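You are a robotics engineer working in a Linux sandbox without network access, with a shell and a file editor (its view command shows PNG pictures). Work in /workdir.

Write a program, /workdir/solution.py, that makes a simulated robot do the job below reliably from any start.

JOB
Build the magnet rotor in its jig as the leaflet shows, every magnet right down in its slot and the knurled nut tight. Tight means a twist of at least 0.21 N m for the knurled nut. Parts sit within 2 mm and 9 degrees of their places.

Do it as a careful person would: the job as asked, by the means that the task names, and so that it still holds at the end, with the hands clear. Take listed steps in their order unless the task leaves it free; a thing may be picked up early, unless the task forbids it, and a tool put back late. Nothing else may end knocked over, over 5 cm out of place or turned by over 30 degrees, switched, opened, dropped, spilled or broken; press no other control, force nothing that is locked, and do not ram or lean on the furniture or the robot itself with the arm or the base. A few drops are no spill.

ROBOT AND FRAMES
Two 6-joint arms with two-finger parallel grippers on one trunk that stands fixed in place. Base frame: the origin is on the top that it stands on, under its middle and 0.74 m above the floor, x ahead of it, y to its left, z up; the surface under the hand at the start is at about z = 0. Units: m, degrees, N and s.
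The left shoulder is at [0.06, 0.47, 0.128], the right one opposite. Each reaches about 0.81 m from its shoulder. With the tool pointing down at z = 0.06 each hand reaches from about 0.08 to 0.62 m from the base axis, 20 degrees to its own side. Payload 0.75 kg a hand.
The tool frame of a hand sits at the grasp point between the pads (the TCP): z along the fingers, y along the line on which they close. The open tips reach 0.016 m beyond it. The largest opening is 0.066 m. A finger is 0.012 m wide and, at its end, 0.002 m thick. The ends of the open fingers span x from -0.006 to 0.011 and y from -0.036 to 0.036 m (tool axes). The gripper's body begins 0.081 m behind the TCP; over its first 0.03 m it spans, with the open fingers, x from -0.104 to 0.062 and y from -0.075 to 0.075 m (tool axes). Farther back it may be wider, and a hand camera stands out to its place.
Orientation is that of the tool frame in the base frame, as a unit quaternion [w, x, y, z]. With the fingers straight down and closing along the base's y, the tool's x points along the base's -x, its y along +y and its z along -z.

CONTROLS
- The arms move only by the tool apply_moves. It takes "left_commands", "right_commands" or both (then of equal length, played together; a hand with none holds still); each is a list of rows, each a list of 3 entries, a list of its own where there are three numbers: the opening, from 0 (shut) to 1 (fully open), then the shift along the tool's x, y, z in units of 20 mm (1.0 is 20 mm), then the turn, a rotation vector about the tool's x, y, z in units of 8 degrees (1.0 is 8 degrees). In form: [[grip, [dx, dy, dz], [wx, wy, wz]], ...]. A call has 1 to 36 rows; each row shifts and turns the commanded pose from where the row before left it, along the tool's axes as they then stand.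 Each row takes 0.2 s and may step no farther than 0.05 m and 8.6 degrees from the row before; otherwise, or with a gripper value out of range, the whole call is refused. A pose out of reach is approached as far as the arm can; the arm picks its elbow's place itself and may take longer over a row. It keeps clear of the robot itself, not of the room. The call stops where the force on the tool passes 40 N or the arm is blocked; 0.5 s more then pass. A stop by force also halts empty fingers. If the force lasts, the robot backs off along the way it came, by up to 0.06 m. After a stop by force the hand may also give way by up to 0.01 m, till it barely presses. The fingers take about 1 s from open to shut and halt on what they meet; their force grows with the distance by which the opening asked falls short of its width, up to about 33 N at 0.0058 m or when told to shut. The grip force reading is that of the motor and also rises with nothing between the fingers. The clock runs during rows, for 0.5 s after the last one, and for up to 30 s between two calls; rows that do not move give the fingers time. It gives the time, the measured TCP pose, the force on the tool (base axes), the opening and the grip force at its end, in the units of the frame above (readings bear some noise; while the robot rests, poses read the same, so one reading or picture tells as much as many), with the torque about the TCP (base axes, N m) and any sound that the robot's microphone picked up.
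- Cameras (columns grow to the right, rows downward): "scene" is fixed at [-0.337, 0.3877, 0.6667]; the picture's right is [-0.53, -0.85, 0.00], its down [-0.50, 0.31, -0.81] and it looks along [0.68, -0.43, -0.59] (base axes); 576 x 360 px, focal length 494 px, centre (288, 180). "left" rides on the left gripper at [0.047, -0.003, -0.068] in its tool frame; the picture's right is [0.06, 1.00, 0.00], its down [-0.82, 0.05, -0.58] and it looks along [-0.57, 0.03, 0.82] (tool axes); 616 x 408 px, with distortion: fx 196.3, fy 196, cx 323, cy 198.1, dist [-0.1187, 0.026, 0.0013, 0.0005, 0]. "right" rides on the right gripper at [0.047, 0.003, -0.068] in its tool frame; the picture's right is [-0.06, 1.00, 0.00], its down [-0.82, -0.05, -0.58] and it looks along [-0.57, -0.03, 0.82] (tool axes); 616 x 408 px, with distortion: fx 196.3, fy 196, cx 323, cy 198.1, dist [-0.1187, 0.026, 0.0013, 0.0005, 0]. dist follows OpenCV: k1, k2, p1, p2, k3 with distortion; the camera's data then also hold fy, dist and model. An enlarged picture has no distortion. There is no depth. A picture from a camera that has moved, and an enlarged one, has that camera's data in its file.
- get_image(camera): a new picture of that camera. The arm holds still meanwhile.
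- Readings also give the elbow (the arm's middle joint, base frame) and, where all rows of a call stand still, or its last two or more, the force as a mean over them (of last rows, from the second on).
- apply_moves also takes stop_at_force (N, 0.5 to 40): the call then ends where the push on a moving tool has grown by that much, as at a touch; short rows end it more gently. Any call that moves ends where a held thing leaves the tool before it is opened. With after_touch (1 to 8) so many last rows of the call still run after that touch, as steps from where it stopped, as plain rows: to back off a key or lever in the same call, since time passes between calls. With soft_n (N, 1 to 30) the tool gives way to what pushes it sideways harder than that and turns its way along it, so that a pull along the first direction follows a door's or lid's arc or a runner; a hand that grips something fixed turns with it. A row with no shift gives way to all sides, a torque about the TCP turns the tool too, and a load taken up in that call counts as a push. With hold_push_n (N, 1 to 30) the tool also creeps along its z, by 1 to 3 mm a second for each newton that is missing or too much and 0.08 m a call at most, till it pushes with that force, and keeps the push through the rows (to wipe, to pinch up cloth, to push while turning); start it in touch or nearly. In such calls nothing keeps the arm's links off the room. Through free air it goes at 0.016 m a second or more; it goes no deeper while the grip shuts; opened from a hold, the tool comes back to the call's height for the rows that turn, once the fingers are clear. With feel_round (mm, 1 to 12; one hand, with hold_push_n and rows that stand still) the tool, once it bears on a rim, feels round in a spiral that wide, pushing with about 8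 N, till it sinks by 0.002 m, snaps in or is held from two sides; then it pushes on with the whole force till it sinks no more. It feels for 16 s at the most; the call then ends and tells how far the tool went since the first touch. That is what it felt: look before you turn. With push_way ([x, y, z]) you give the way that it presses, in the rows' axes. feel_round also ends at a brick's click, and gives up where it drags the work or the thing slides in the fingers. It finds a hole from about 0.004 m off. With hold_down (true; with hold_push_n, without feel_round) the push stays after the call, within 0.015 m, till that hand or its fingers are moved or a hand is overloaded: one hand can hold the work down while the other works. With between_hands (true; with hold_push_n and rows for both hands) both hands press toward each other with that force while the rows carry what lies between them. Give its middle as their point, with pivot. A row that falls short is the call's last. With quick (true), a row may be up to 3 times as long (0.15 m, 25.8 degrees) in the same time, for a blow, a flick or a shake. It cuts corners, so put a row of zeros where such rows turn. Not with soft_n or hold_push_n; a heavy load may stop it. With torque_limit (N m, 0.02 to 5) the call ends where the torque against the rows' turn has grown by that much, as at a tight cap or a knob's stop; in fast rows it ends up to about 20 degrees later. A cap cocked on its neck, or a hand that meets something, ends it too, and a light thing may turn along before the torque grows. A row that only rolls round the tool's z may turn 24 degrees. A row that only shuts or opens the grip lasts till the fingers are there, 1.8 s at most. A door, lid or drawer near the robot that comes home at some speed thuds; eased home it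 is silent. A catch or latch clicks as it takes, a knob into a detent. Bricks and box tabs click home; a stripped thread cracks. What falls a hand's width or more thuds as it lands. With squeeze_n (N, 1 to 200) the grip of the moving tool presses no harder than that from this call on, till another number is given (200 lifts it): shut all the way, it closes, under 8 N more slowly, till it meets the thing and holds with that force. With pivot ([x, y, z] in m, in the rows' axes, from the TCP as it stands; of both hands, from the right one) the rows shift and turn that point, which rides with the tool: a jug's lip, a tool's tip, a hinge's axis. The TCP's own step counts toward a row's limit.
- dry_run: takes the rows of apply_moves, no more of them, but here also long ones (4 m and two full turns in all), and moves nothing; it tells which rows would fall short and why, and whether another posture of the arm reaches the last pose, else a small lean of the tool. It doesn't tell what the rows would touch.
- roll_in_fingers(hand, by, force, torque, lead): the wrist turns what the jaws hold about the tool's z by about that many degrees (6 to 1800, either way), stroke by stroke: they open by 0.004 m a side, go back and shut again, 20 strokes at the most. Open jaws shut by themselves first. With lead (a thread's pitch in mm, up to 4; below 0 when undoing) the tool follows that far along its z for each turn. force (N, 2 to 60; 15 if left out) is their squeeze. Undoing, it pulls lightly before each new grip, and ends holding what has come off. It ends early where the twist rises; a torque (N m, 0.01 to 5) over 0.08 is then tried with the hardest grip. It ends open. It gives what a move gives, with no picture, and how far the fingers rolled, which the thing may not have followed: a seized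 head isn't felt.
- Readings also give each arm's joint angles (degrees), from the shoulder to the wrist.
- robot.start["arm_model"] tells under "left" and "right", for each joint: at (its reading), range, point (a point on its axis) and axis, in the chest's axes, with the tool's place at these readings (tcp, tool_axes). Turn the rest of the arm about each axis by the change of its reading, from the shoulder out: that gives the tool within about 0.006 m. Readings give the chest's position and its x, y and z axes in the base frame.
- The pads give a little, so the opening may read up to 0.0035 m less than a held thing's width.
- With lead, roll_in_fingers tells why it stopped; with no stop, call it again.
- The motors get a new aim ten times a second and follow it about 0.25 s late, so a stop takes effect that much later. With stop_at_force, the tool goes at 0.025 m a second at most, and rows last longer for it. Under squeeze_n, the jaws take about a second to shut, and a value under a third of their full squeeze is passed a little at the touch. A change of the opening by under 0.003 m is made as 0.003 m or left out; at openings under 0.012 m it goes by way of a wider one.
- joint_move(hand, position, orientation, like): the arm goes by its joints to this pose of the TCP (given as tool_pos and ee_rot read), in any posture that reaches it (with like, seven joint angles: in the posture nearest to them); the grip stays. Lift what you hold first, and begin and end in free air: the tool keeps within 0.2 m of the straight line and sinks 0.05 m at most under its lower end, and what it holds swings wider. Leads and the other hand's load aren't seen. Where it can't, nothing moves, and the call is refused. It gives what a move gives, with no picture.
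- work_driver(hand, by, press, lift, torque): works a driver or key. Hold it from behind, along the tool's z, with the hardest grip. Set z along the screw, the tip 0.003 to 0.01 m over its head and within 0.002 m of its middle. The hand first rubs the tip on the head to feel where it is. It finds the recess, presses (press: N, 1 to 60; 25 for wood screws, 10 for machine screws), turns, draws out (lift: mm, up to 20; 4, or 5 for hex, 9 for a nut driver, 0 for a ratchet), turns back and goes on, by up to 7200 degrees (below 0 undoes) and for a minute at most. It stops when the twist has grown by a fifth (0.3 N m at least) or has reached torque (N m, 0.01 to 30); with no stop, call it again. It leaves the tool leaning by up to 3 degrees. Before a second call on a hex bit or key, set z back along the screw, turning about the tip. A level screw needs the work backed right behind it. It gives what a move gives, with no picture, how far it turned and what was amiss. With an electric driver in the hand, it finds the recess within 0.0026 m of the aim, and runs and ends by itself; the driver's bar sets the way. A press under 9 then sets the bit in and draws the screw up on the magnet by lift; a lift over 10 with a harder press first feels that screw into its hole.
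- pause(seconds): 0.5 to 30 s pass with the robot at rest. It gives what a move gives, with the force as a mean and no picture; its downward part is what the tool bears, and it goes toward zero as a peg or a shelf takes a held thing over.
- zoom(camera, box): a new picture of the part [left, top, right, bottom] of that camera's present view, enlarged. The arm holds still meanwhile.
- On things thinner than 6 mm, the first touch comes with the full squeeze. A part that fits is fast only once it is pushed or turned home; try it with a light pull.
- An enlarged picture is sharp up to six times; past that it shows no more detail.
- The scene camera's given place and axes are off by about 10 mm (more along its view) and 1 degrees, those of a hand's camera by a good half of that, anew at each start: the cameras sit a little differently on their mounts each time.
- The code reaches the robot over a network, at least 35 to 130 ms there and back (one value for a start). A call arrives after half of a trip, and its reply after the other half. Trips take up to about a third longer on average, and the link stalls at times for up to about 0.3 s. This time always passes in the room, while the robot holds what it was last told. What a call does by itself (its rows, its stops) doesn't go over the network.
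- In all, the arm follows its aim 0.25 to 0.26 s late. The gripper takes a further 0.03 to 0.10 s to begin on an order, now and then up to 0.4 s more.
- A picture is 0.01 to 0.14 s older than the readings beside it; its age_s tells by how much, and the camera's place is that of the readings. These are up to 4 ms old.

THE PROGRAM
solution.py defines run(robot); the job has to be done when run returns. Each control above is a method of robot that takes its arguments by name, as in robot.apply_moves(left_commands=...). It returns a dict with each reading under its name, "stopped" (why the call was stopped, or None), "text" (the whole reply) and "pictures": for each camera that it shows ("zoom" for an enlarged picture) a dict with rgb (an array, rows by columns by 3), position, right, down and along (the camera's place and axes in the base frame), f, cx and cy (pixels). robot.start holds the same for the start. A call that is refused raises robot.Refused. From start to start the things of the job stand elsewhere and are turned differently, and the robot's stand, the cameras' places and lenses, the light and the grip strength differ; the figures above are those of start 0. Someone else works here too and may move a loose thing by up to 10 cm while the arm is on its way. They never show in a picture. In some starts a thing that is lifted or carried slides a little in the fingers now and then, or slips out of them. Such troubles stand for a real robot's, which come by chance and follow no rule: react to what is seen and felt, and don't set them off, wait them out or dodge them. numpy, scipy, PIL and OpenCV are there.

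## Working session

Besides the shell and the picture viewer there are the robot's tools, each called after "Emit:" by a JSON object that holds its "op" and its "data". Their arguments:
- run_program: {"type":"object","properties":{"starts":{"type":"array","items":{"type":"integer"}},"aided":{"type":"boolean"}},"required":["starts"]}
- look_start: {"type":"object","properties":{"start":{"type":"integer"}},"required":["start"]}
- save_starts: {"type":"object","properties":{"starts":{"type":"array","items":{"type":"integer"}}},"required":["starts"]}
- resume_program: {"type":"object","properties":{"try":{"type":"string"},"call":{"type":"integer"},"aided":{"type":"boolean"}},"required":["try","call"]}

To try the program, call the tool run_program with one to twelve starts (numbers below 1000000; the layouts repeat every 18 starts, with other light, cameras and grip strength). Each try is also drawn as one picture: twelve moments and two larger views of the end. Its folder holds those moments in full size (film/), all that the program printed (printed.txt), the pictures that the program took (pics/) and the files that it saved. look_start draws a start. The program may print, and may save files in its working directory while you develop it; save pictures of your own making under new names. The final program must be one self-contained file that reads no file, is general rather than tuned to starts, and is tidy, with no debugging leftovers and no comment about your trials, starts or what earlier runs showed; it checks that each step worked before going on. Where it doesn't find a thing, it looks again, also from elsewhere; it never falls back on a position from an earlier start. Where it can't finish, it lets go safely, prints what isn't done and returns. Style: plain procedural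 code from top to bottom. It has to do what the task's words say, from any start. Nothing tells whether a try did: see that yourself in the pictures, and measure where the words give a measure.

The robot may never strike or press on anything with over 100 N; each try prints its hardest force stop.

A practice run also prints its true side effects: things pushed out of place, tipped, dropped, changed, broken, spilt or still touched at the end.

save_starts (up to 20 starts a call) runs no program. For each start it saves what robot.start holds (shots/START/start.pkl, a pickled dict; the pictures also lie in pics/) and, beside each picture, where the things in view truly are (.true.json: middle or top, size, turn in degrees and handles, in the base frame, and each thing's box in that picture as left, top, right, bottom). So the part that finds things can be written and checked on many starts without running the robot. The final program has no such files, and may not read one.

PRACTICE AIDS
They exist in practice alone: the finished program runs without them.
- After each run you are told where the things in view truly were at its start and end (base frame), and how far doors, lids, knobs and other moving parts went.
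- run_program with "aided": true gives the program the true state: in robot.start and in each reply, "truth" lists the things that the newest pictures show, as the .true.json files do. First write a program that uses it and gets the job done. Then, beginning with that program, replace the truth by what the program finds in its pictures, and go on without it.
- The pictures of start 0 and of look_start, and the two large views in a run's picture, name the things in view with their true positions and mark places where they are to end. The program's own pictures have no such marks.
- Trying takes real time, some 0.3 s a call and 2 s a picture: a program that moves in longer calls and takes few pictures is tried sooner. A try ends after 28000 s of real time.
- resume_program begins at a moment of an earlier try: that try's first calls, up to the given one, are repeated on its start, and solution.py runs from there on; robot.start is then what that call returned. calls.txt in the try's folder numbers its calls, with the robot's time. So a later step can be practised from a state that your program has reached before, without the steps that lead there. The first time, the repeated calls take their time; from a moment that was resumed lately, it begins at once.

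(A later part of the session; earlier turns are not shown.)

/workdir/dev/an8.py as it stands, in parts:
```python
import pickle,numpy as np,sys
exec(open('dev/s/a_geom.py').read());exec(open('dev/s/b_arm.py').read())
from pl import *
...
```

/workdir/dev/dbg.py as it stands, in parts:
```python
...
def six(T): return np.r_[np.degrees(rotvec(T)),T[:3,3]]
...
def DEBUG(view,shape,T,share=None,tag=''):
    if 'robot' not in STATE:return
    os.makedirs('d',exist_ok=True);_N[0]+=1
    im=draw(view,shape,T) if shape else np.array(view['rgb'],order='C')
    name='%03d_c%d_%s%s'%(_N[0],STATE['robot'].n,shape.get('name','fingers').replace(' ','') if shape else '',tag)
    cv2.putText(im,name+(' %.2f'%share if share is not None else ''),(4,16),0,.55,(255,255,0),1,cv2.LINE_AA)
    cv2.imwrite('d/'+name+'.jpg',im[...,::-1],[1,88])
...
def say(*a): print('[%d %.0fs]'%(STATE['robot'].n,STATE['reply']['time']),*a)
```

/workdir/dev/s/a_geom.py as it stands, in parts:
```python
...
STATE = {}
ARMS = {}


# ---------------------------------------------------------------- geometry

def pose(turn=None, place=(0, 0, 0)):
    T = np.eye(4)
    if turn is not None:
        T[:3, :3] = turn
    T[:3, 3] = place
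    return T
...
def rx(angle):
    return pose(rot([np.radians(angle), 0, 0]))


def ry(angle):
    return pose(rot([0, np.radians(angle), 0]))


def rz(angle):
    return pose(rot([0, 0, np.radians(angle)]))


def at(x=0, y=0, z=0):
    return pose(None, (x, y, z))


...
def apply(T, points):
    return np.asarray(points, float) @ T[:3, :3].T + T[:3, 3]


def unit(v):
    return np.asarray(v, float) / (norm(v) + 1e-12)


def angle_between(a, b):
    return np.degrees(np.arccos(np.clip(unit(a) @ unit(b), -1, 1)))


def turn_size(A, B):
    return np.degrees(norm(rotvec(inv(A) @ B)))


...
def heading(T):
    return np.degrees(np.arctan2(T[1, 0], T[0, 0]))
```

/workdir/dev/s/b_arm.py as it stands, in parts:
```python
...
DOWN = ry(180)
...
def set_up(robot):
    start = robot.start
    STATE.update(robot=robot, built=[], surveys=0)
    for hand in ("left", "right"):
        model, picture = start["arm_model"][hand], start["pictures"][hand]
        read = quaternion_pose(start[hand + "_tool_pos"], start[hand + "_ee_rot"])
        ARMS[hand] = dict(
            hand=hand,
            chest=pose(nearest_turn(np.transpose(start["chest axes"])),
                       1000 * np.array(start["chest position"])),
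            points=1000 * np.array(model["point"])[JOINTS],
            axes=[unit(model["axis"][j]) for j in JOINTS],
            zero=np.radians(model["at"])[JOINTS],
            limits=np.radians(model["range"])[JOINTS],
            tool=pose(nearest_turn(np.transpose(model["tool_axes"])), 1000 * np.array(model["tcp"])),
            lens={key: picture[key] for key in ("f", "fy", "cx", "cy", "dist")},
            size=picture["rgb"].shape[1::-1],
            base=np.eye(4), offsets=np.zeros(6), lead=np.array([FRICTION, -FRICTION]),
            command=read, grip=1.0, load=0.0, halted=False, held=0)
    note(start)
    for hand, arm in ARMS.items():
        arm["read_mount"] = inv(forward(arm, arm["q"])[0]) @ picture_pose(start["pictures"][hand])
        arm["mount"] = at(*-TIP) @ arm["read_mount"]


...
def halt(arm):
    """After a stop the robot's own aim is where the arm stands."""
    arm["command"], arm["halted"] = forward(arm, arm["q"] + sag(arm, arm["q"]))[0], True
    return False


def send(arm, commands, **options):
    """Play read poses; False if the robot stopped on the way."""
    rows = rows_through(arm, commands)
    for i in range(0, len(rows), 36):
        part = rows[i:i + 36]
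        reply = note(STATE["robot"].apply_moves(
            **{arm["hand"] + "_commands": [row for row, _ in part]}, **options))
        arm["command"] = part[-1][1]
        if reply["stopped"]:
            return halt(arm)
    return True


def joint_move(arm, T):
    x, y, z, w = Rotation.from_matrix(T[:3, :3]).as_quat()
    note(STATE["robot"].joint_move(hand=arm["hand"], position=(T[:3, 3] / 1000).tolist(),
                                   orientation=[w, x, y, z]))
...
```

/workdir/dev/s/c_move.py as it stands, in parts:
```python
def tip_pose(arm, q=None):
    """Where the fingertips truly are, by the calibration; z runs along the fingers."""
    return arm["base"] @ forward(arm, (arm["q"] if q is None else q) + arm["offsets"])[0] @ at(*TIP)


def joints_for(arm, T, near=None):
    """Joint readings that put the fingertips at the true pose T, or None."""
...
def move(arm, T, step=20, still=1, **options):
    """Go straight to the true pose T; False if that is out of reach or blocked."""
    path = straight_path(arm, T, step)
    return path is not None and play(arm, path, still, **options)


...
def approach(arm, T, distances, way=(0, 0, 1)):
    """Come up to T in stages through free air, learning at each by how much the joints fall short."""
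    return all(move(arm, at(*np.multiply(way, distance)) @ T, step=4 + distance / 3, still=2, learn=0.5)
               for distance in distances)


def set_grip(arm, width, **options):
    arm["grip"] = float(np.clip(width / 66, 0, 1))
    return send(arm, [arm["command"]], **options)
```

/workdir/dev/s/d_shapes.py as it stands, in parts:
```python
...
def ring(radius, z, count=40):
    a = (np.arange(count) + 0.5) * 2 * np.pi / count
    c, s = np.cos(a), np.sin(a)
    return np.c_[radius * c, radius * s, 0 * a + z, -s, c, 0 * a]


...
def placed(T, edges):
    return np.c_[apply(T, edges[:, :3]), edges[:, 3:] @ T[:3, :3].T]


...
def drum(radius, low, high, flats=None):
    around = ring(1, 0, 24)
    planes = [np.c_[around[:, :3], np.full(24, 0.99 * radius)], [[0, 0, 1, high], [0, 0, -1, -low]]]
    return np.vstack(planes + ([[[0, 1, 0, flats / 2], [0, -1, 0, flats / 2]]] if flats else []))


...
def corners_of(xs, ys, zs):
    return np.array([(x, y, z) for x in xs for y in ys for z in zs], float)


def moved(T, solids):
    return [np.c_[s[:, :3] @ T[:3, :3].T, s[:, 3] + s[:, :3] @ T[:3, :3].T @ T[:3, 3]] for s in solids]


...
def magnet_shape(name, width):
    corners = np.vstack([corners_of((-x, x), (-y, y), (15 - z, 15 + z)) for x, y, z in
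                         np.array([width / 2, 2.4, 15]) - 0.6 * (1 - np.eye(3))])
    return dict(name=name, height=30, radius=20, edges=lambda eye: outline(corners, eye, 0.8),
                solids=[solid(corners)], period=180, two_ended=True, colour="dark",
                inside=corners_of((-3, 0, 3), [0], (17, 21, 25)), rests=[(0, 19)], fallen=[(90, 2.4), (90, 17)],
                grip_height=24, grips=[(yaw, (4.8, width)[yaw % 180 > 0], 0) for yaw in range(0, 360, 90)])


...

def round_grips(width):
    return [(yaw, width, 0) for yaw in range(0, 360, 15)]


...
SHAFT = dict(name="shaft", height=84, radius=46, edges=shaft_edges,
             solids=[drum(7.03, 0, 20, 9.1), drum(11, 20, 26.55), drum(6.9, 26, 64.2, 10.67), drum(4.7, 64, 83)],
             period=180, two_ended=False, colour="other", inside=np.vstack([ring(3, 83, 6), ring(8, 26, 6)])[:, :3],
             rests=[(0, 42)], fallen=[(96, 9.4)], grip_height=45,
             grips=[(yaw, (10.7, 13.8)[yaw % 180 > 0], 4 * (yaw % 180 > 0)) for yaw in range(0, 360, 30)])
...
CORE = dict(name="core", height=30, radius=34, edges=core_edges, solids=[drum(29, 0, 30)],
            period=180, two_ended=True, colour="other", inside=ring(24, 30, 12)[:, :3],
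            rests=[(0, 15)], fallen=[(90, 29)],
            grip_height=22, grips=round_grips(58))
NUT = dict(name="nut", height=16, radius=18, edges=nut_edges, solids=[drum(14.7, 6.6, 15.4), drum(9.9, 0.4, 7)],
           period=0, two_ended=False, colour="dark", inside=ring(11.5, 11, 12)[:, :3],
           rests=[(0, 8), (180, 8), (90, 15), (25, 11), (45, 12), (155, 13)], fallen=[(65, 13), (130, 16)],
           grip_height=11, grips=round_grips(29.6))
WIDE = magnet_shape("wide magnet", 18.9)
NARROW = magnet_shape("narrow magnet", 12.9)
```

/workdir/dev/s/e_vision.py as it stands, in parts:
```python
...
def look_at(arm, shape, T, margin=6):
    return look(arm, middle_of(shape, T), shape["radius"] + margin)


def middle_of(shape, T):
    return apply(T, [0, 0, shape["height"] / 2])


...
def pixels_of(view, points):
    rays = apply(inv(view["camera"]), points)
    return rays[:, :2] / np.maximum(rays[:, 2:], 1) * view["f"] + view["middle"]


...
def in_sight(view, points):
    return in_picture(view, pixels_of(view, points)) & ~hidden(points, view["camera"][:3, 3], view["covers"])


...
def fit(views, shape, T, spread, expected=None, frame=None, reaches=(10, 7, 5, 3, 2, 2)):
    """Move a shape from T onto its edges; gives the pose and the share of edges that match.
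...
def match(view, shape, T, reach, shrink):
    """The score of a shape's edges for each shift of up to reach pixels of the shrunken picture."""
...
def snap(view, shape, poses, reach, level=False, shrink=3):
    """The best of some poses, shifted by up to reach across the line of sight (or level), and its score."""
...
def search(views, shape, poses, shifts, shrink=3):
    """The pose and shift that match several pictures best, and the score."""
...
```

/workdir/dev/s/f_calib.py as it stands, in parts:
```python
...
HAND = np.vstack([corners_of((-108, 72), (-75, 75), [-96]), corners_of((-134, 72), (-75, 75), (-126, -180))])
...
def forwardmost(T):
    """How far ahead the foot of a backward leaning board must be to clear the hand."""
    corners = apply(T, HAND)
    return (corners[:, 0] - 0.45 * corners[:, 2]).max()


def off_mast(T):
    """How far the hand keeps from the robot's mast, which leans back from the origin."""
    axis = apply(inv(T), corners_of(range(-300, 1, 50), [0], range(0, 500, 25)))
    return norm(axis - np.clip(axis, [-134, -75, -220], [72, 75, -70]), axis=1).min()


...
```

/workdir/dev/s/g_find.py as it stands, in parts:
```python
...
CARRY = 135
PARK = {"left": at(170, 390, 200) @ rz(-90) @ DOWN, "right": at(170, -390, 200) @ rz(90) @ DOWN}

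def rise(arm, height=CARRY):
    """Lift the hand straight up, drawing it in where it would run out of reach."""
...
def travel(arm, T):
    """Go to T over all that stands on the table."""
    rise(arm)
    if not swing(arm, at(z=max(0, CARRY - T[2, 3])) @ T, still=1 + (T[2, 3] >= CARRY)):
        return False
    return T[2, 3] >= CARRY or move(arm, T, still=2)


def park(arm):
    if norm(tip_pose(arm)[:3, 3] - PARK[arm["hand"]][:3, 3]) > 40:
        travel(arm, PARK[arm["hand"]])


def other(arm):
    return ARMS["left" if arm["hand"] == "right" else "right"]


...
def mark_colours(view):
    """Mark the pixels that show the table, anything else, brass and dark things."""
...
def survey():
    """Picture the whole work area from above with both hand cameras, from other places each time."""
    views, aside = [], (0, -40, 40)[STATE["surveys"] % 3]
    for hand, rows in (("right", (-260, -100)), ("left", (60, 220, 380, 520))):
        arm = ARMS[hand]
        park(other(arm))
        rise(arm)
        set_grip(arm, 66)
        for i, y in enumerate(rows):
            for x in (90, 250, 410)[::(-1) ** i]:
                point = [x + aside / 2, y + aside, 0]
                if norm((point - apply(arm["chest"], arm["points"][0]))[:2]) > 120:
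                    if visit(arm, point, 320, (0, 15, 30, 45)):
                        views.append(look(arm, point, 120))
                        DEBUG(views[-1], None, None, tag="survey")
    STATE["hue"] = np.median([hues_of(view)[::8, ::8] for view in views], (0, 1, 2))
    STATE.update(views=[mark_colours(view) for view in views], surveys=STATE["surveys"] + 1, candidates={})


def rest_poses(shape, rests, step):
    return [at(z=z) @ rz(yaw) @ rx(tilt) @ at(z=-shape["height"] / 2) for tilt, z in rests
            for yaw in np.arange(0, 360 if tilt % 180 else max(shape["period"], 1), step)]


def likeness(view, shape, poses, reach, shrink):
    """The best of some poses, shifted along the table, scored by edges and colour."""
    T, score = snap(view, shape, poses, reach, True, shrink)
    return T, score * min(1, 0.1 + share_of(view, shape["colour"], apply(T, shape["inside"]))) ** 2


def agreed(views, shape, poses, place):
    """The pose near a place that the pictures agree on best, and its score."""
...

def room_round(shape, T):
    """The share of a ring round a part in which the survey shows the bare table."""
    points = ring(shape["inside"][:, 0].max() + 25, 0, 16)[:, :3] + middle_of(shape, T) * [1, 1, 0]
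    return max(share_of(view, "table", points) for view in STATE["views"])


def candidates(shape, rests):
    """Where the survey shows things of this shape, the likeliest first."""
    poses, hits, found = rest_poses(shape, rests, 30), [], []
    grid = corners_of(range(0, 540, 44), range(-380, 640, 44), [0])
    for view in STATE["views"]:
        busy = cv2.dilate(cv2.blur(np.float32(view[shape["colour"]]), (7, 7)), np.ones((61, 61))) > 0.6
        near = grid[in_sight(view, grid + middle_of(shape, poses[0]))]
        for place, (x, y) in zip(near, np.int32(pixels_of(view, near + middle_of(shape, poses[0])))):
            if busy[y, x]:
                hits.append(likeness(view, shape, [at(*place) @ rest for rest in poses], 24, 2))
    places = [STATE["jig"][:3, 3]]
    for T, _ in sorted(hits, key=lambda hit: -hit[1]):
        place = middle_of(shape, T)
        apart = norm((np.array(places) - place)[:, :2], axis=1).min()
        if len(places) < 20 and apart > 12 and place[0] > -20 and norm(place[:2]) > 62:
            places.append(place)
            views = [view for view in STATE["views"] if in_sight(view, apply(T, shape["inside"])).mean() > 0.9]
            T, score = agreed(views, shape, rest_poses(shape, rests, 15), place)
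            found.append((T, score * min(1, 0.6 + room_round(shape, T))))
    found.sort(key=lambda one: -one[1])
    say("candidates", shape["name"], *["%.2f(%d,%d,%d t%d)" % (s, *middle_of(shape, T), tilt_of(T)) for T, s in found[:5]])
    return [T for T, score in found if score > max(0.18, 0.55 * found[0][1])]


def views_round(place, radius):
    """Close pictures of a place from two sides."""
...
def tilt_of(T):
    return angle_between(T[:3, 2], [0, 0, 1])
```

View /workdir/m1.png

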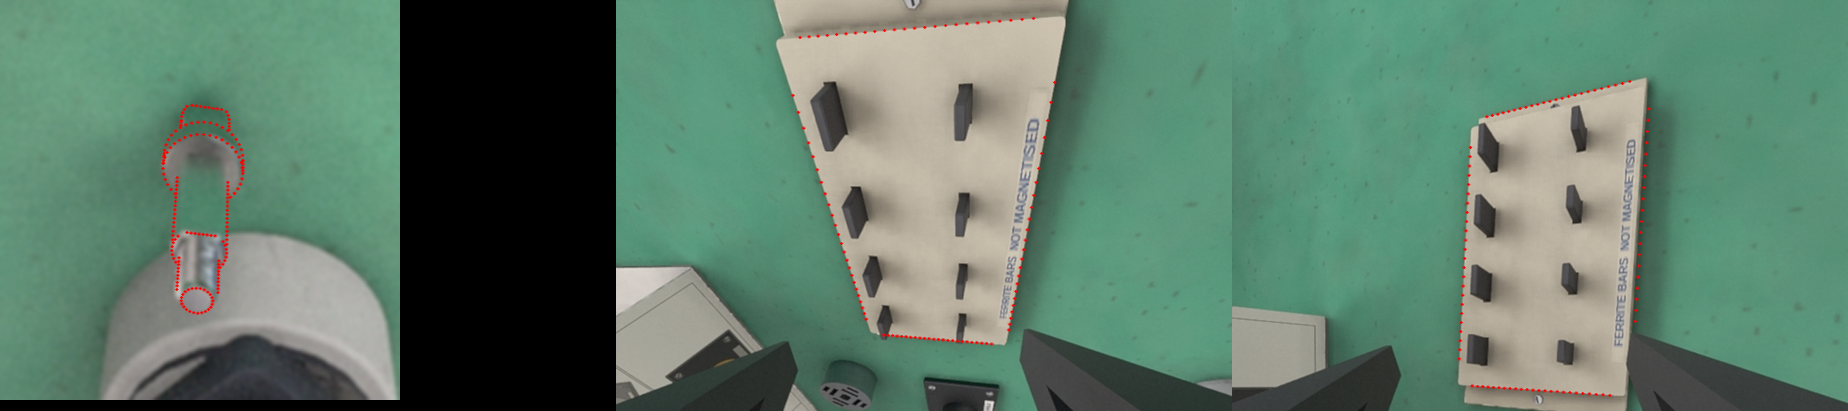

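```bash
cd /workdir/dev; python - <<'E'
p='s/d_shapes.py';s=open(p).read()
s=s.replace('''grip_height=24, grips=[(yaw''','''sight=50, grip_height=24, grips=[(yaw''')
s=s.replace('fallen=[(96, 9.4)], grip_height=45,','fallen=[(96, 9.4)], sight=22, grip_height=45,')
s=s.replace('''def round_grips(''','''def tray_edges(eye):
    edges = np.vstack([placed(T, shape["edges"](apply(inv(T), eye))[::2]) for shape, T in TRAY_SLOTS])
    return edges[edges[:, 2] > 15]


def round_grips(''')
s=s.rstrip('\n')+'''
TRAY_SLOTS = [(shape, at(x, y, 4)) for shape, y in ((WIDE, 30), (NARROW, -30)) for x in (-66, -22, 22, 66)]
TRAY = dict(name="tray", height=40, radius=90, edges=tray_edges, solids=[], period=360, colour="dark",
            inside=np.array([apply(T, [0, 0, 24]) for _, T in TRAY_SLOTS]), rests=[(0, 20)], fallen=[])

'''
open(p,'w').write(s)
p='s/g_find.py';s=open(p).read()
s=s.replace('''    STATE.update(views=[mark_colours(view) for view in views], surveys=STATE["surveys"] + 1, candidates={})
''','''    STATE.update(views=[mark_colours(view) for view in views], surveys=STATE["surveys"] + 1, candidates={})
    STATE["bare"] = np.zeros(len(FLOOR), bool)
    for view in views:
        seen = np.flatnonzero(in_sight(view, FLOOR))
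        x, y = np.int32(np.round(pixels_of(view, FLOOR[seen]))).T
        STATE["bare"][seen] |= view["table"][y, x]


def free_room(without=None, radius=0):
    """A function of points: how far each is from the nearest place where the table isn't bare."""
    bare = STATE["bare"] if without is None else STATE["bare"] | (norm((FLOOR - without)[:, :2], axis=1) < radius)
    bare = cv2.medianBlur(np.uint8(bare).reshape(250, 400), 3)
    room = 3 * cv2.distanceTransform(bare, cv2.DIST_L2, 3)
    return lambda points: room[tuple(np.clip(np.int32((points - FLOOR[0])[:, :2] / 3 + 0.5), 0, [249, 399]).T)]
''')
s=s.replace('''PARK = {''','''FLOOR = corners_of(range(-150, 600, 3), range(-500, 700, 3), [0])
PARK = {''')
a=s.index('def room_round');b=s.index('def candidates')
s=s[:a]+s[b:]
s=s.replace('''    places = [STATE["jig"][:3, 3]]
''','''    places, room = [STATE["jig"][:3, 3]], free_room()
''')
s=s.replace('''            found.append((T, score * min(1, 0.6 + room_round(shape, T))))
''','''            around = middle_of(shape, T) + ring(shape["inside"][:, 0].max() + 18, 0, 16)[:, :3]
            found.append((T, score * (1 + (room(around) > 0).mean()) / 2))
''')
s=s.replace('''    return [T for T, score in found if score > max(0.18, 0.55 * found[0][1])]''','''    return [T for T, score in found[:8] if score > max(0.15, 0.5 * found[0][1])]''')
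s+='''

def leans(T):
    return 5 < tilt_of(T) < 175


def about_middle(shape, T, turn):
    return at(*middle_of(shape, T)) @ turn @ at(*-middle_of(shape, T)) @ T


def measure(view, shape, T, reach):
    """Fit a part that rests near T; gives its pose and the share of its edges that match."""
    poses, spins = [T], [0] if not shape["period"] else (-6, -3, 0, 3, 6)
    if leans(T):
        poses = [about_middle(shape, T, rx(a) @ ry(b)) for a in (-8, 0, 8) for b in (-8, 0, 8)]
        spins = range(-90, 90, 15) if shape in (SHAFT, CORE) else [0]
    elif shape in (WIDE, NARROW) and T[2, 3] > 2:
        view = dict(view, covers=view["covers"] + moved(T, [drum(150, -20, 10.8)]))
    T = snap(view, shape, [P @ rz(spin) for P in poses for spin in spins], reach, True)[0]
    tilt, height = (10, 3) if leans(T) else (0.03, 2 if shape in (CORE, NUT, TRAY) else 0.05)
    T, share = max((fit([view], shape, T @ rz(spin), [tilt, tilt, 10, 20, 20, height], frame=at(*middle_of(shape, T)))
                    for spin in ((0, 90) if shape is CORE else (0,))), key=lambda found: found[1])
    DEBUG(view, shape, T, share)
    return T, share


def confirm(shape, T, rests):
    """Look closely at a likely place; gives the part's pose, or None if there is no such part."""
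    place = middle_of(shape, T)
    views = views_round(place, shape["radius"] + 18)
    if not views:
        return None
    found = max(([likeness(view, shape, [at(*place[:2]) @ rest], 20, 4) for view in views]
                 for rest in rest_poses(shape, rests, 5 if shape is TRAY else 15)),
                key=lambda found: sum(score for _, score in found))
    fits = sorted((measure(view, shape, T, 4) for view, (T, _) in zip(views, found)), key=lambda one: -one[1])
    (T, best), (second, worst) = fits[0], fits[-1]
    say("confirm", shape["name"], middle_of(shape, T), "tilt %.0f shares %.2f %.2f" % (tilt_of(T), best, worst))
    agree = norm(middle_of(shape, T) - middle_of(shape, second)) < 12
    return T if agree and best > 0.5 and best + worst > 0.95 else None


def locate(shape, near=None, fallen=False):
    """Find a loose part, first near a pose, then in the survey, then in new surveys."""
    for attempt in range(4):
        rests = shape["rests"] + shape["fallen"] * (fallen or attempt > 1)
        T = None if near is None or attempt else confirm(shape, near, rests)
        if T is not None:
            return T
        if attempt or near is not None:
            survey()
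        if shape["name"] not in STATE["candidates"]:
            STATE["candidates"][shape["name"]] = candidates(shape, rests)
        likely = STATE["candidates"][shape["name"]]
        while likely:
            T = confirm(shape, likely.pop(0), rests)
            if T is not None:
                likely[:] = [P for P in likely if norm((P - T)[:2, 3]) > 25]
                return T
    raise Unfinished("the " + shape["name"] + " wasn't found")
'''
open(p,'w').write(s)
p='s/a_geom.py';s=open(p).read()
s=s.replace('''ARMS = {}
''','''ARMS = {}


class Mishap(Exception):
    """Something went amiss that a new attempt may mend."""


class Unfinished(Exception):
    """The job can't go on."""
''')
open(p,'w').write(s)
p='s/b_arm.py';s=open(p).read()
s=s.replace('''        if reply["stopped"]:
            return halt(arm)
''','''        if reply["stopped"]:
            halt(arm)
        if arm["width"] < arm["held"] - 3.8:
            arm["held"] = arm["load"] = 0
            raise Mishap("the part left the fingers")
        if reply["stopped"]:
            return False
''')
open(p,'w').write(s)
E
grep -n "shape in (" s/*.py
cat > s/h_handle.py <<'E'

# ---------------------------------------------------------------- planning grips

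def hand_points(opening):
    """Points on the outside of the fingers and of the hand, in the fingertips' frame."""
    fingers = [(x * (5 + 0.3 * h), y * (opening / 2 + 2 + 0.46 * h), -h)
               for h in (0, 8, 16, 28) for x in (-1, 0, 1) for y in (-1, 1)]
    return np.vstack([fingers, HAND, HAND * [1, 0, 1], HAND * [1, 0.5, 1]])


def opening_for(width):
    return min(66, max(34, width + 14))


def strain(arm, P, opening, room):
    """How awkward it is to work with the fingertips at P, having come from above; inf where it can't be done."""
    points = apply(P, hand_points(opening))
    if points[24:, 2].min() < 5 or off_mast(P) < 30:
        return np.inf
    cost = (angle_between(P[:3, 2], [0, 0, -1]) / 30) ** 2 + max(0, 70 - off_mast(P)) / 5
    cost += max(0, forwardmost(P) - max(P[0, 3] + 20, STATE["jig"][0, 3] + 70)) / 5
    cost += 2 * (np.clip(1 - room(points) / 8, 0, 1) * np.clip(1 - points[:, 2] / 45, 0, 1)).sum()
    if STATE["built"] and P[2, 3] < 60:
        near = norm((points - STATE["jig"][:3, 3])[:, :2], axis=1) < 45
        cost += 5 * (near & (points[:, 2] < 105)).sum() * (norm((P - STATE["jig"])[:2, 3]) > 30)
    for lift in (0, max(25, CARRY - P[2, 3])):
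        q = joints_for(arm, at(z=lift) @ P)
        if q is None:
            return np.inf
        cost += max(0, 50 - np.degrees(q[2])) / 10 + 5 * max(0, abs(q[5]) - 2.6) + 3 * max(0, q[4] - 2)
    return cost


def grips_on(shape, T):
    """The grips that a part offers where it lies: its pose, the fingertips' pose in its frame, the width, a cost."""
    found = []
    for T in [T] + [T @ at(z=shape["height"]) @ rx(180)] * (shape["two_ended"] and tilt_of(T) > 60):
        for yaw, width, cost in shape["grips"]:
            for tilt in range(-180, 180, 5 if leans(T) or "sight" in shape else 10):
                P = T @ at(z=shape["grip_height"]) @ rz(yaw) @ ry(tilt) @ DOWN @ at(z=3)
                lift = max(0, 1.3 - apply(P, corners_of((-5, 5), (-width / 2, width / 2), [0]))[:, 2].min())
                if P[2, 2] < -0.5 and abs(P[2, 1]) < 0.27 and lift < 4.5:
                    unseen = max(0, shape.get("sight", 0) - abs(27.5 - tilt)) / 3
                    found.append((T, inv(T) @ at(z=lift) @ P, width, cost + unseen + 40 * P[2, 1] ** 2))
    return found


def plan(shape, T, hands, goals_for):
    """The easiest way to take a part and bring it to one of the goals that goals_for lists for a grip."""
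    room, starts, best = free_room(middle_of(shape, T), shape["inside"][:, 0].max() + 8), [], (np.inf,)
    for arm in (ARMS[hand] for hand in hands):
        for T, G, width, cost in grips_on(shape, T):
            goals = [(goal, extra) for goal, extra in goals_for(G) if (goal @ G)[2, 2] < -0.5]
            if goals:
                cost += 4 * sum(turn_size(T @ G, P) < 25 for P in STATE["failed grips"])
                starts.append((cost + strain(arm, T @ G, opening_for(width), room), arm, T, G, width, goals))
    for cost, arm, T, G, width, goals in sorted(starts, key=lambda start: start[0]):
        for goal, extra in goals:
            if cost + extra < best[0]:
                total = cost + extra + strain(arm, goal @ G, width + 10, room)
                best = min(best, (total, arm, T, G, width, goal), key=lambda option: option[0])
    return best


def turning_place(hand):
    """A bare spot, turned so that the hand can lean far to both sides there."""
    room, spots = free_room(), corners_of(range(60, 400, 30), range(-80, 520, 30), [0])
    best = np.inf, None
    for spot in spots[np.argsort(-room(spots))[:40]]:
        for yaw in range(0, 360, 30):
            cost = max(0, 70 - room(spot[None])[0]) / 5
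            for lean in (-50, 40, 0):
                if cost < best[0]:
                    cost += strain(ARMS[hand], at(*spot) @ rz(yaw) @ at(z=10) @ ry(lean) @ DOWN, 44, room)
            best = min(best, (cost, at(*spot) @ rz(yaw)), key=lambda option: option[0])
    if best[1] is None:
        raise Unfinished("there is no room to turn a part over")
    say("turning place", best[0], six(best[1]))
    return best[1]


def rests_at(shape, place, G):
    """How a part in the grip G can be set down at a turning place; upright is best."""
    rests = [(0, shape["height"] / 2, 0)] + [(90, 15, 30), (-90, 15, 30), (180, 8, 60)] * (shape is NUT)
    spin = np.degrees(np.arctan2(-G[0, 1], G[1, 1]))
    return [(place @ at(z=z) @ ry(tilt) @ rz(-spin) @ at(z=-shape["height"] / 2), cost) for tilt, z, cost in rests]


# ---------------------------------------------------------------- taking and setting down

def take(arm, shape, T, G, width):
    """Take a part from where it lies; gives its pose in the fingertips' frame."""
    STATE["last seen"] = T
    park(other(arm))
    rise(arm)
    set_grip(arm, opening_for(width))
    back, far = -(T @ G)[:3, 2], 75 if shape is SHAFT else 45
    if not travel(arm, at(*far * back) @ T @ G):
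        STATE["failed grips"].append(T @ G)
        raise Mishap("the hand didn't get to the " + shape["name"])
    for reach, stages in ((12 if shape in (WIDE, NARROW) else 22, [far - 22]), (3, [15, 6, 0])):
        seen, share = measure(look_at(arm, shape, T, reach + 3), shape, T, reach)
        if share < 0.4 or angle_between(seen[:3, 2], T[:3, 2]) > 15:
            raise Mishap("the " + shape["name"] + " isn't where it was")
        spin = heading(inv(T) @ seen)
        T = STATE["last seen"] = seen @ rz(-spin) if abs(spin) > 30 else seen
        approach(arm, T @ G, stages, back)
    miss = (inv(T @ G) @ tip_pose(arm))[:3, 3]
    if norm(miss) > 4:
        STATE["failed grips"].append(T @ G)
        raise Mishap("the fingers didn't get round the " + shape["name"])
    set_grip(arm, 0)
    send(arm, [arm["command"]] * 2)
    say("shut", miss, "w %.1f" % arm["width"])
    if not -3.8 < arm["width"] - width < 3.5:
        STATE["failed grips"].append(T @ G)
        raise Mishap("the fingers missed the " + shape["name"])
    arm["held"], arm["load"] = width, 0.5 * (shape is CORE)
    STATE["bare"] |= norm((FLOOR - middle_of(shape, T))[:, :2], axis=1) < shape["radius"] * (middle_of(shape, T)[2] < 17)
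    move(arm, at(z=25) @ tip_pose(arm), step=5, still=0)
    return at(-miss[0], 0, -miss[2]) @ inv(G) @ inv(T) @ seen


def in_hand(arm, shape, H, views):
    """Measure how a part sits in the fingers, where it may have slid or swivelled."""
    tip = tip_pose(arm)
    sight = unit((middle_of(shape, H) - arm["mount"][:3, 3]) * [1, 0, 1])
    ways = np.array([sight, np.cross(sight, [0, 1, 0]), [0, 1, 0]])
    poses = [tip @ at(*depth * sight) @ ry(swivel) @ H for depth in range(-6, 7, 2) for swivel in range(-12, 13, 3)]
    shifts = corners_of([-0.7, 0, 0.7], np.arange(-8, 8.1, 0.3), [-0.4, 0, 0.4]) @ ways @ tip[:3, :3].T
    T, _ = search(views, shape, poses, shifts)
    T, share = fit(views, shape, T, [1, 5, 1 if len(shape["grips"]) == 4 else 5, 3, 0.5, 3], frame=tip, reaches=(7, 5, 3, 2, 2))
    for view in views:
        DEBUG(view, shape, T, share, "_held")
    say("in hand", shape["name"], "%.2f" % share, six(inv(tip) @ T @ inv(H)))
    return inv(tip) @ T if share > 0.35 else H


def let_go(arm, by, back=25):
    """Open by so much and draw the fingers away along their own direction."""
    width, arm["held"], arm["load"] = arm["held"] or arm["width"], 0, 0
    set_grip(arm, width + by)
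    move(arm, tip_pose(arm) @ at(z=-back), step=5, still=0)


def lower(arm, T, heights):
    """Go down over T through these heights; False as soon as something holds the hand up."""
    for height in heights:
        move(arm, at(z=height) @ T, step=3)
        say("  lower %.1f" % height, six(inv(T) @ tip_pose(arm))[:3], (tip_pose(arm) - T)[:3, 3], STATE["reply"][arm["hand"] + "_ft_force"])
        if tip_pose(arm)[2, 3] - T[2, 3] - max(height, 0) > 4:
            return False
    return True


def set_down(arm, shape, H, goal):
    """Stand a held part on the table."""
    if not travel(arm, at(z=35) @ goal @ inv(H)):
        raise Mishap("the hand didn't get to the bare spot")
    H = in_hand(arm, shape, H, [look_at(arm, shape, tip_pose(arm) @ H, 9)])
    approach(arm, goal @ inv(H), (18, 7))
    lower(arm, goal @ inv(H), (2, -1.5, -4))
    STATE["last seen"] = goal
    let_go(arm, 14, 55 if shape is SHAFT else 30)


def fetch(shape, T, hands, goals):
    """Take a part so that it can go to one of the goals, setting it down and turning it first if need be."""
    for _ in range(5):
        cost, *choice = plan(shape, T, hands, lambda G: [(goal, 0) for goal in goals] * (G[2, 2] < -0.6))
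        direct = cost < 40 and not (shape is NUT and tilt_of(T) > 60)
        if not direct:
            place = turning_place(hands[0])
            cost, *choice = plan(shape, T, ARMS, lambda G: rests_at(shape, place, G))
        if not choice:
            raise Unfinished("the " + shape["name"] + " lies out of reach")
        arm, T, G, width, goal = choice
        say("plan", shape["name"], arm["hand"], direct, "cost %.1f w %.1f" % (cost, width), six(T @ G @ DOWN), six(goal @ G @ DOWN))
        H = take(arm, shape, T, G, width)
        if direct:
            return arm, H
        set_down(arm, shape, H, goal)
        T = locate(shape, goal, True)
    raise Unfinished("the " + shape["name"] + " couldn't be turned upright")

E
sed -i 's/STATE.update(robot=robot, built=\[\], surveys=0)/STATE.update({"robot": robot, "built": [], "surveys": 0, "failed grips": []})/' s/b_arm.py
```

```text
s/g_find.py:180:        spins = range(-90, 90, 15) if shape in (SHAFT, CORE) else [0]
s/g_find.py:181:    elif shape in (WIDE, NARROW) and T[2, 3] > 2:
s/g_find.py:184:    tilt, height = (10, 3) if leans(T) else (0.03, 2 if shape in (CORE, NUT, TRAY) else 0.05)
```

```bash
cd /workdir/dev; ls -la . s; cat mk.sh; cat s/a_geom.py s/b_arm.py
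```

```text
.:
total 244
drwxr-xr-x 3 agent agent 4096 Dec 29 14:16 .
drwxr-xr-x 8 agent agent 4096 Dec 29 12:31 ..
-rw-r--r-- 1 agent agent 1088 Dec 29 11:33 an2.py
-rw-r--r-- 1 agent agent  950 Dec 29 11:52 an6.py
-rw-r--r-- 1 agent agent 1515 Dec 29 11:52 an6b.py
-rw-r--r-- 1 agent agent  873 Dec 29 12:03 an7.py
-rw-r--r-- 1 agent agent 1785 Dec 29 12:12 an8.py
-rw-r--r-- 1 agent agent 3694 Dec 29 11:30 base0.py
-rw-r--r-- 1 agent agent 1892 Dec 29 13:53 dbg.py
-rw-r--r-- 1 agent agent 1051 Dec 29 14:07 e.py
-rw-r--r-- 1 agent agent 1779 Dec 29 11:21 exp1.py
-rw-r--r-- 1 agent agent 1539 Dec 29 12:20 exp10.py
-rw-r--r-- 1 agent agent  684 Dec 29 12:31 exp11.py
-rw-r--r-- 1 agent agent 3822 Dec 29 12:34 exp12.py
-rw-r--r-- 1 agent agent 1515 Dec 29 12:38 exp13.py
-rw-r--r-- 1 agent agent 5487 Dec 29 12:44 exp14.py
-rw-r--r-- 1 agent agent 7672 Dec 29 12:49 exp15.py
-rw-r--r-- 1 agent agent 9401 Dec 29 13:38 exp16.py
-rw-r--r-- 1 agent agent 1452 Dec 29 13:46 exp17.py
-rw-r--r-- 1 agent agent  602 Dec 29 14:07 exp18.py
-rw-r--r-- 1 agent agent 1448 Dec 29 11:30 exp2.py
-rw-r--r-- 1 agent agent 2216 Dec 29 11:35 exp3.py
-rw-r--r-- 1 agent agent 1244 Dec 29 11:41 exp4.py
-rw-r--r-- 1 agent agent 1296 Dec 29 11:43 exp5.py
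-rw-r--r-- 1 agent agent 1341 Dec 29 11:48 exp6.py
-rw-r--r-- 1 agent agent 1356 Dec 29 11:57 exp7.py
-rw-r--r-- 1 agent agent 1396 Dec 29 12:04 exp8.py
-rw-r--r-- 1 agent agent 2352 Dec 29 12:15 exp9.py
-rw-r--r-- 1 agent agent  449 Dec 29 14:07 expb.py
-rw-r--r-- 1 agent agent 7428 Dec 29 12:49 expc.py
-rw-r--r-- 1 agent agent 1067 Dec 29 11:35 kin0.py
-rw-r--r-- 1 agent agent  170 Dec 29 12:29 lib.py
-rw-r--r-- 1 agent agent  579 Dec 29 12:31 md.py
-rw-r--r-- 1 agent agent 1488 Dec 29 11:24 meas1.py
-rw-r--r-- 1 agent agent 2670 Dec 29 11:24 meas2.py
-rw-r--r-- 1 agent agent 1621 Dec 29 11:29 meas3.py
-rw-r--r-- 1 agent agent 2169 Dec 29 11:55 meas4.py
-rw-r--r-- 1 agent agent 1460 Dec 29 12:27 meas5.py
-rwxr-xr-x 1 agent agent  116 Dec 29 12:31 mk.sh
-rw-r--r-- 1 agent agent 1013 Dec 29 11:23 ml.py
-rw-r--r-- 1 agent agent 1661 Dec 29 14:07 o1.txt
-rw-r--r-- 1 agent agent 1111 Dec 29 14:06 o2.txt
-rw-r--r-- 1 agent agent  848 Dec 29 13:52 od.py
-rw-r--r-- 1 agent agent 1298 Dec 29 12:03 pl.py
drwxr-xr-x 2 agent agent 4096 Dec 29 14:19 s
-rw-r--r-- 1 agent agent  760 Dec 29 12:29 t1.py
-rw-r--r-- 1 agent agent  848 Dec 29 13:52 t2.py
-rw-r--r-- 1 agent agent 2486 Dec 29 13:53 t3.py
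-rw-r--r-- 1 agent agent  600 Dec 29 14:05 t4.py
-rw-r--r-- 1 agent agent  884 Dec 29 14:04 t5.py
-rw-r--r-- 1 agent agent 1681 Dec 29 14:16 t6.py
-rw-r--r-- 1 agent agent 1925 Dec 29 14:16 t7.py
-rw-r--r-- 1 agent agent 9542 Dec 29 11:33 vis0.py

s:
total 76
drwxr-xr-x 2 agent agent  4096 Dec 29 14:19 .
drwxr-xr-x 3 agent agent  4096 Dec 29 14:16 ..
-rw-r--r-- 1 agent agent  2084 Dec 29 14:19 a_geom.py
-rw-r--r-- 1 agent agent  5350 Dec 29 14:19 b_arm.py
-rw-r--r-- 1 agent agent  3982 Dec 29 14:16 c_move.py
-rw-r--r-- 1 agent agent  8132 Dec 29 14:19 d_shapes.py
-rw-r--r-- 1 agent agent  9075 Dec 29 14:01 e_vision.py
-rw-r--r-- 1 agent agent  6659 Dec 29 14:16 f_calib.py
-rw-r--r-- 1 agent agent 10566 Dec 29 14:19 g_find.py
-rw-r--r-- 1 agent agent  9376 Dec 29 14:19 h_handle.py
#!/bin/bash
cd /workdir/dev; cat s/*.py dbg.py $1 > /workdir/solution.py; python -m py_compile /workdir/solution.py
"""Build the magnet rotor in its jig.

Lengths are in mm and angles in degrees, except for joint angles (radians).
Poses are 4 x 4 matrices. The hand cameras measure every part by fitting its
edges; the arms' readings are corrected by a calibration made on the jig.
"""
import cv2
import numpy as np
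from numpy.linalg import inv, norm
from scipy.optimize import least_squares
from scipy.spatial import ConvexHull
from scipy.spatial.transform import Rotation

STATE = {}
ARMS = {}


class Mishap(Exception):
    """Something went amiss that a new attempt may mend."""


class Unfinished(Exception):
    """The job can't go on."""


# ---------------------------------------------------------------- geometry

def pose(turn=None, place=(0, 0, 0)):
    T = np.eye(4)
    if turn is not None:
        T[:3, :3] = turn
    T[:3, 3] = place
    return T


def rot(vector):
    return cv2.Rodrigues(np.array(vector, float))[0]


def rotvec(R):
    return Rotation.from_matrix(R[:3, :3]).as_rotvec()


def rx(angle):
    return pose(rot([np.radians(angle), 0, 0]))


def ry(angle):
    return pose(rot([0, np.radians(angle), 0]))


def rz(angle):
    return pose(rot([0, 0, np.radians(angle)]))


def at(x=0, y=0, z=0):
    return pose(None, (x, y, z))


def twist(x):
    return pose(rot(x[:3]), x[3:6])


def apply(T, points):
    return np.asarray(points, float) @ T[:3, :3].T + T[:3, 3]


def unit(v):
    return np.asarray(v, float) / (norm(v) + 1e-12)


def angle_between(a, b):
    return np.degrees(np.arccos(np.clip(unit(a) @ unit(b), -1, 1)))


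def turn_size(A, B):
    return np.degrees(norm(rotvec(inv(A) @ B)))


def nearest_turn(R):
    u, _, v = np.linalg.svd(np.array(R, float))
    return u @ v


def turn_onto(a, b):
    """The smallest turn that takes direction a to direction b."""
    return pose(rot(unit(np.cross(a, b)) * np.radians(angle_between(a, b))))


def between(A, B, share):
    R = A[:3, :3] @ rot(rotvec(inv(A) @ B) * share)
    return pose(R, A[:3, 3] + share * (B[:3, 3] - A[:3, 3]))


def heading(T):
    return np.degrees(np.arctan2(T[1, 0], T[0, 0]))


# ---------------------------------------------------------------- the arms

JOINTS = [0, 1, 3, 4, 5, 6]
DOWN = ry(180)
TIP = np.array([3.5, 0, 15.5])
FRICTION = np.radians([0.1, 1.0, 0.3, 0.04, 0.15, 0.24])


def quaternion_pose(place, quaternion):
    w, x, y, z = quaternion
    return pose(Rotation.from_quat([x, y, z, w]).as_matrix(), 1000 * np.array(place))


def picture_pose(picture):
    axes = np.array([picture["right"], picture["down"], picture["along"]]).T
    return pose(nearest_turn(axes), 1000 * np.array(picture["position"]))


def forward(arm, q):
    """The tool pose that the motors read at joint angles q, and its Jacobian."""
    T, axes, points = arm["chest"], [], []
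    for point, axis, change in zip(arm["points"], arm["axes"], q - arm["zero"]):
        axes.append(T[:3, :3] @ axis)
        points.append(apply(T, point))
        R = rot(axis * change)
        T = T @ pose(R, point - R @ point)
    T = T @ arm["tool"]
    return T, np.vstack([np.transpose(axes), np.cross(axes, T[:3, 3] - np.array(points)).T])


def pose_error(goal, T):
    return np.r_[rotvec(goal[:3, :3] @ T[:3, :3].T), goal[:3, 3] - T[:3, 3]]


def inverse(arm, goal, q):
    """Joint angles near q for a read pose, or None where it is out of reach."""
    weight = np.array([200, 200, 200, 1, 1, 1.0])
    for _ in range(25):
        T, J = forward(arm, q)
        error, J = pose_error(goal, T) * weight, J * weight[:, None]
        if norm(error) < 0.005:
            return q
        step = np.linalg.solve(J.T @ J + np.eye(6), J.T @ error)
        q = q + step / max(1, abs(step).max() / 0.5)
    return None


def note(reply):
    """Take over the readings of a reply."""
    STATE["reply"] = reply
    for hand, arm in ARMS.items():
        arm["read"] = quaternion_pose(reply[hand + "_tool_pos"], reply[hand + "_ee_rot"])
        q = np.radians(reply[hand + "_joint angles"])[JOINTS]
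        T, J = forward(arm, q)
        weight = np.array([1000, 1000, 1000, 20, 20, 20.0])
        J = J * weight[:, None]
        error = pose_error(arm["read"], T) * weight
        arm["q"] = q + np.linalg.solve(J.T @ J + 1000 ** 2 * np.eye(6), J.T @ error)
        arm["width"] = 1000 * reply[hand + "_gripper_width"]
    return reply


def set_up(robot):
    start = robot.start
    STATE.update({"robot": robot, "built": [], "surveys": 0, "failed grips": []})
    for hand in ("left", "right"):
        model, picture = start["arm_model"][hand], start["pictures"][hand]
        read = quaternion_pose(start[hand + "_tool_pos"], start[hand + "_ee_rot"])
        ARMS[hand] = dict(
            hand=hand,
            chest=pose(nearest_turn(np.transpose(start["chest axes"])),
                       1000 * np.array(start["chest position"])),
            points=1000 * np.array(model["point"])[JOINTS],
            axes=[unit(model["axis"][j]) for j in JOINTS],
            zero=np.radians(model["at"])[JOINTS],
            limits=np.radians(model["range"])[JOINTS],
            tool=pose(nearest_turn(np.transpose(model["tool_axes"])), 1000 * np.array(model["tcp"])),
            lens={key: picture[key] for key in ("f", "fy", "cx", "cy", "dist")},
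            size=picture["rgb"].shape[1::-1],
            base=np.eye(4), offsets=np.zeros(6), lead=np.array([FRICTION, -FRICTION]),
            command=read, grip=1.0, load=0.0, halted=False, held=0)
    note(start)
    for hand, arm in ARMS.items():
        arm["read_mount"] = inv(forward(arm, arm["q"])[0]) @ picture_pose(start["pictures"][hand])
        arm["mount"] = at(*-TIP) @ arm["read_mount"]


def rows_through(arm, commands):
    """Rows that lead through read poses, rounded as the robot rounds them."""
    rows, T = [], arm["command"]
    for goal in commands:
        first, step = T, inv(T) @ goal
        count = int(max(1, np.ceil(norm(step[:3, 3]) / 40), np.ceil(turn_size(T, goal) / 8.2)))
        for i in range(count):
            step = inv(T) @ between(first, goal, (i + 1) / count)
            shift = np.round(step[:3, 3], 1)
            turn = np.round(np.degrees(rotvec(step)) / 0.04) * 0.04
            T = T @ pose(rot(np.radians(turn)), shift)
            rows.append(([float(arm["grip"]), (shift / 20).tolist(), (turn / 8).tolist()], T))
    return rows


def halt(arm):
    """After a stop the robot's own aim is where the arm stands."""
    arm["command"], arm["halted"] = forward(arm, arm["q"] + sag(arm, arm["q"]))[0], True
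    return False


def send(arm, commands, **options):
    """Play read poses; False if the robot stopped on the way."""
    rows = rows_through(arm, commands)
    for i in range(0, len(rows), 36):
        part = rows[i:i + 36]
        reply = note(STATE["robot"].apply_moves(
            **{arm["hand"] + "_commands": [row for row, _ in part]}, **options))
        arm["command"] = part[-1][1]
        if reply["stopped"]:
            halt(arm)
        if arm["width"] < arm["held"] - 3.8:
            arm["held"] = arm["load"] = 0
            raise Mishap("the part left the fingers")
        if reply["stopped"]:
            return False
    return True


def joint_move(arm, T):
    x, y, z, w = Rotation.from_matrix(T[:3, :3]).as_quat()
    note(STATE["robot"].joint_move(hand=arm["hand"], position=(T[:3, 3] / 1000).tolist(),
                                   orientation=[w, x, y, z]))
    arm["command"], arm["halted"] = T, False
```

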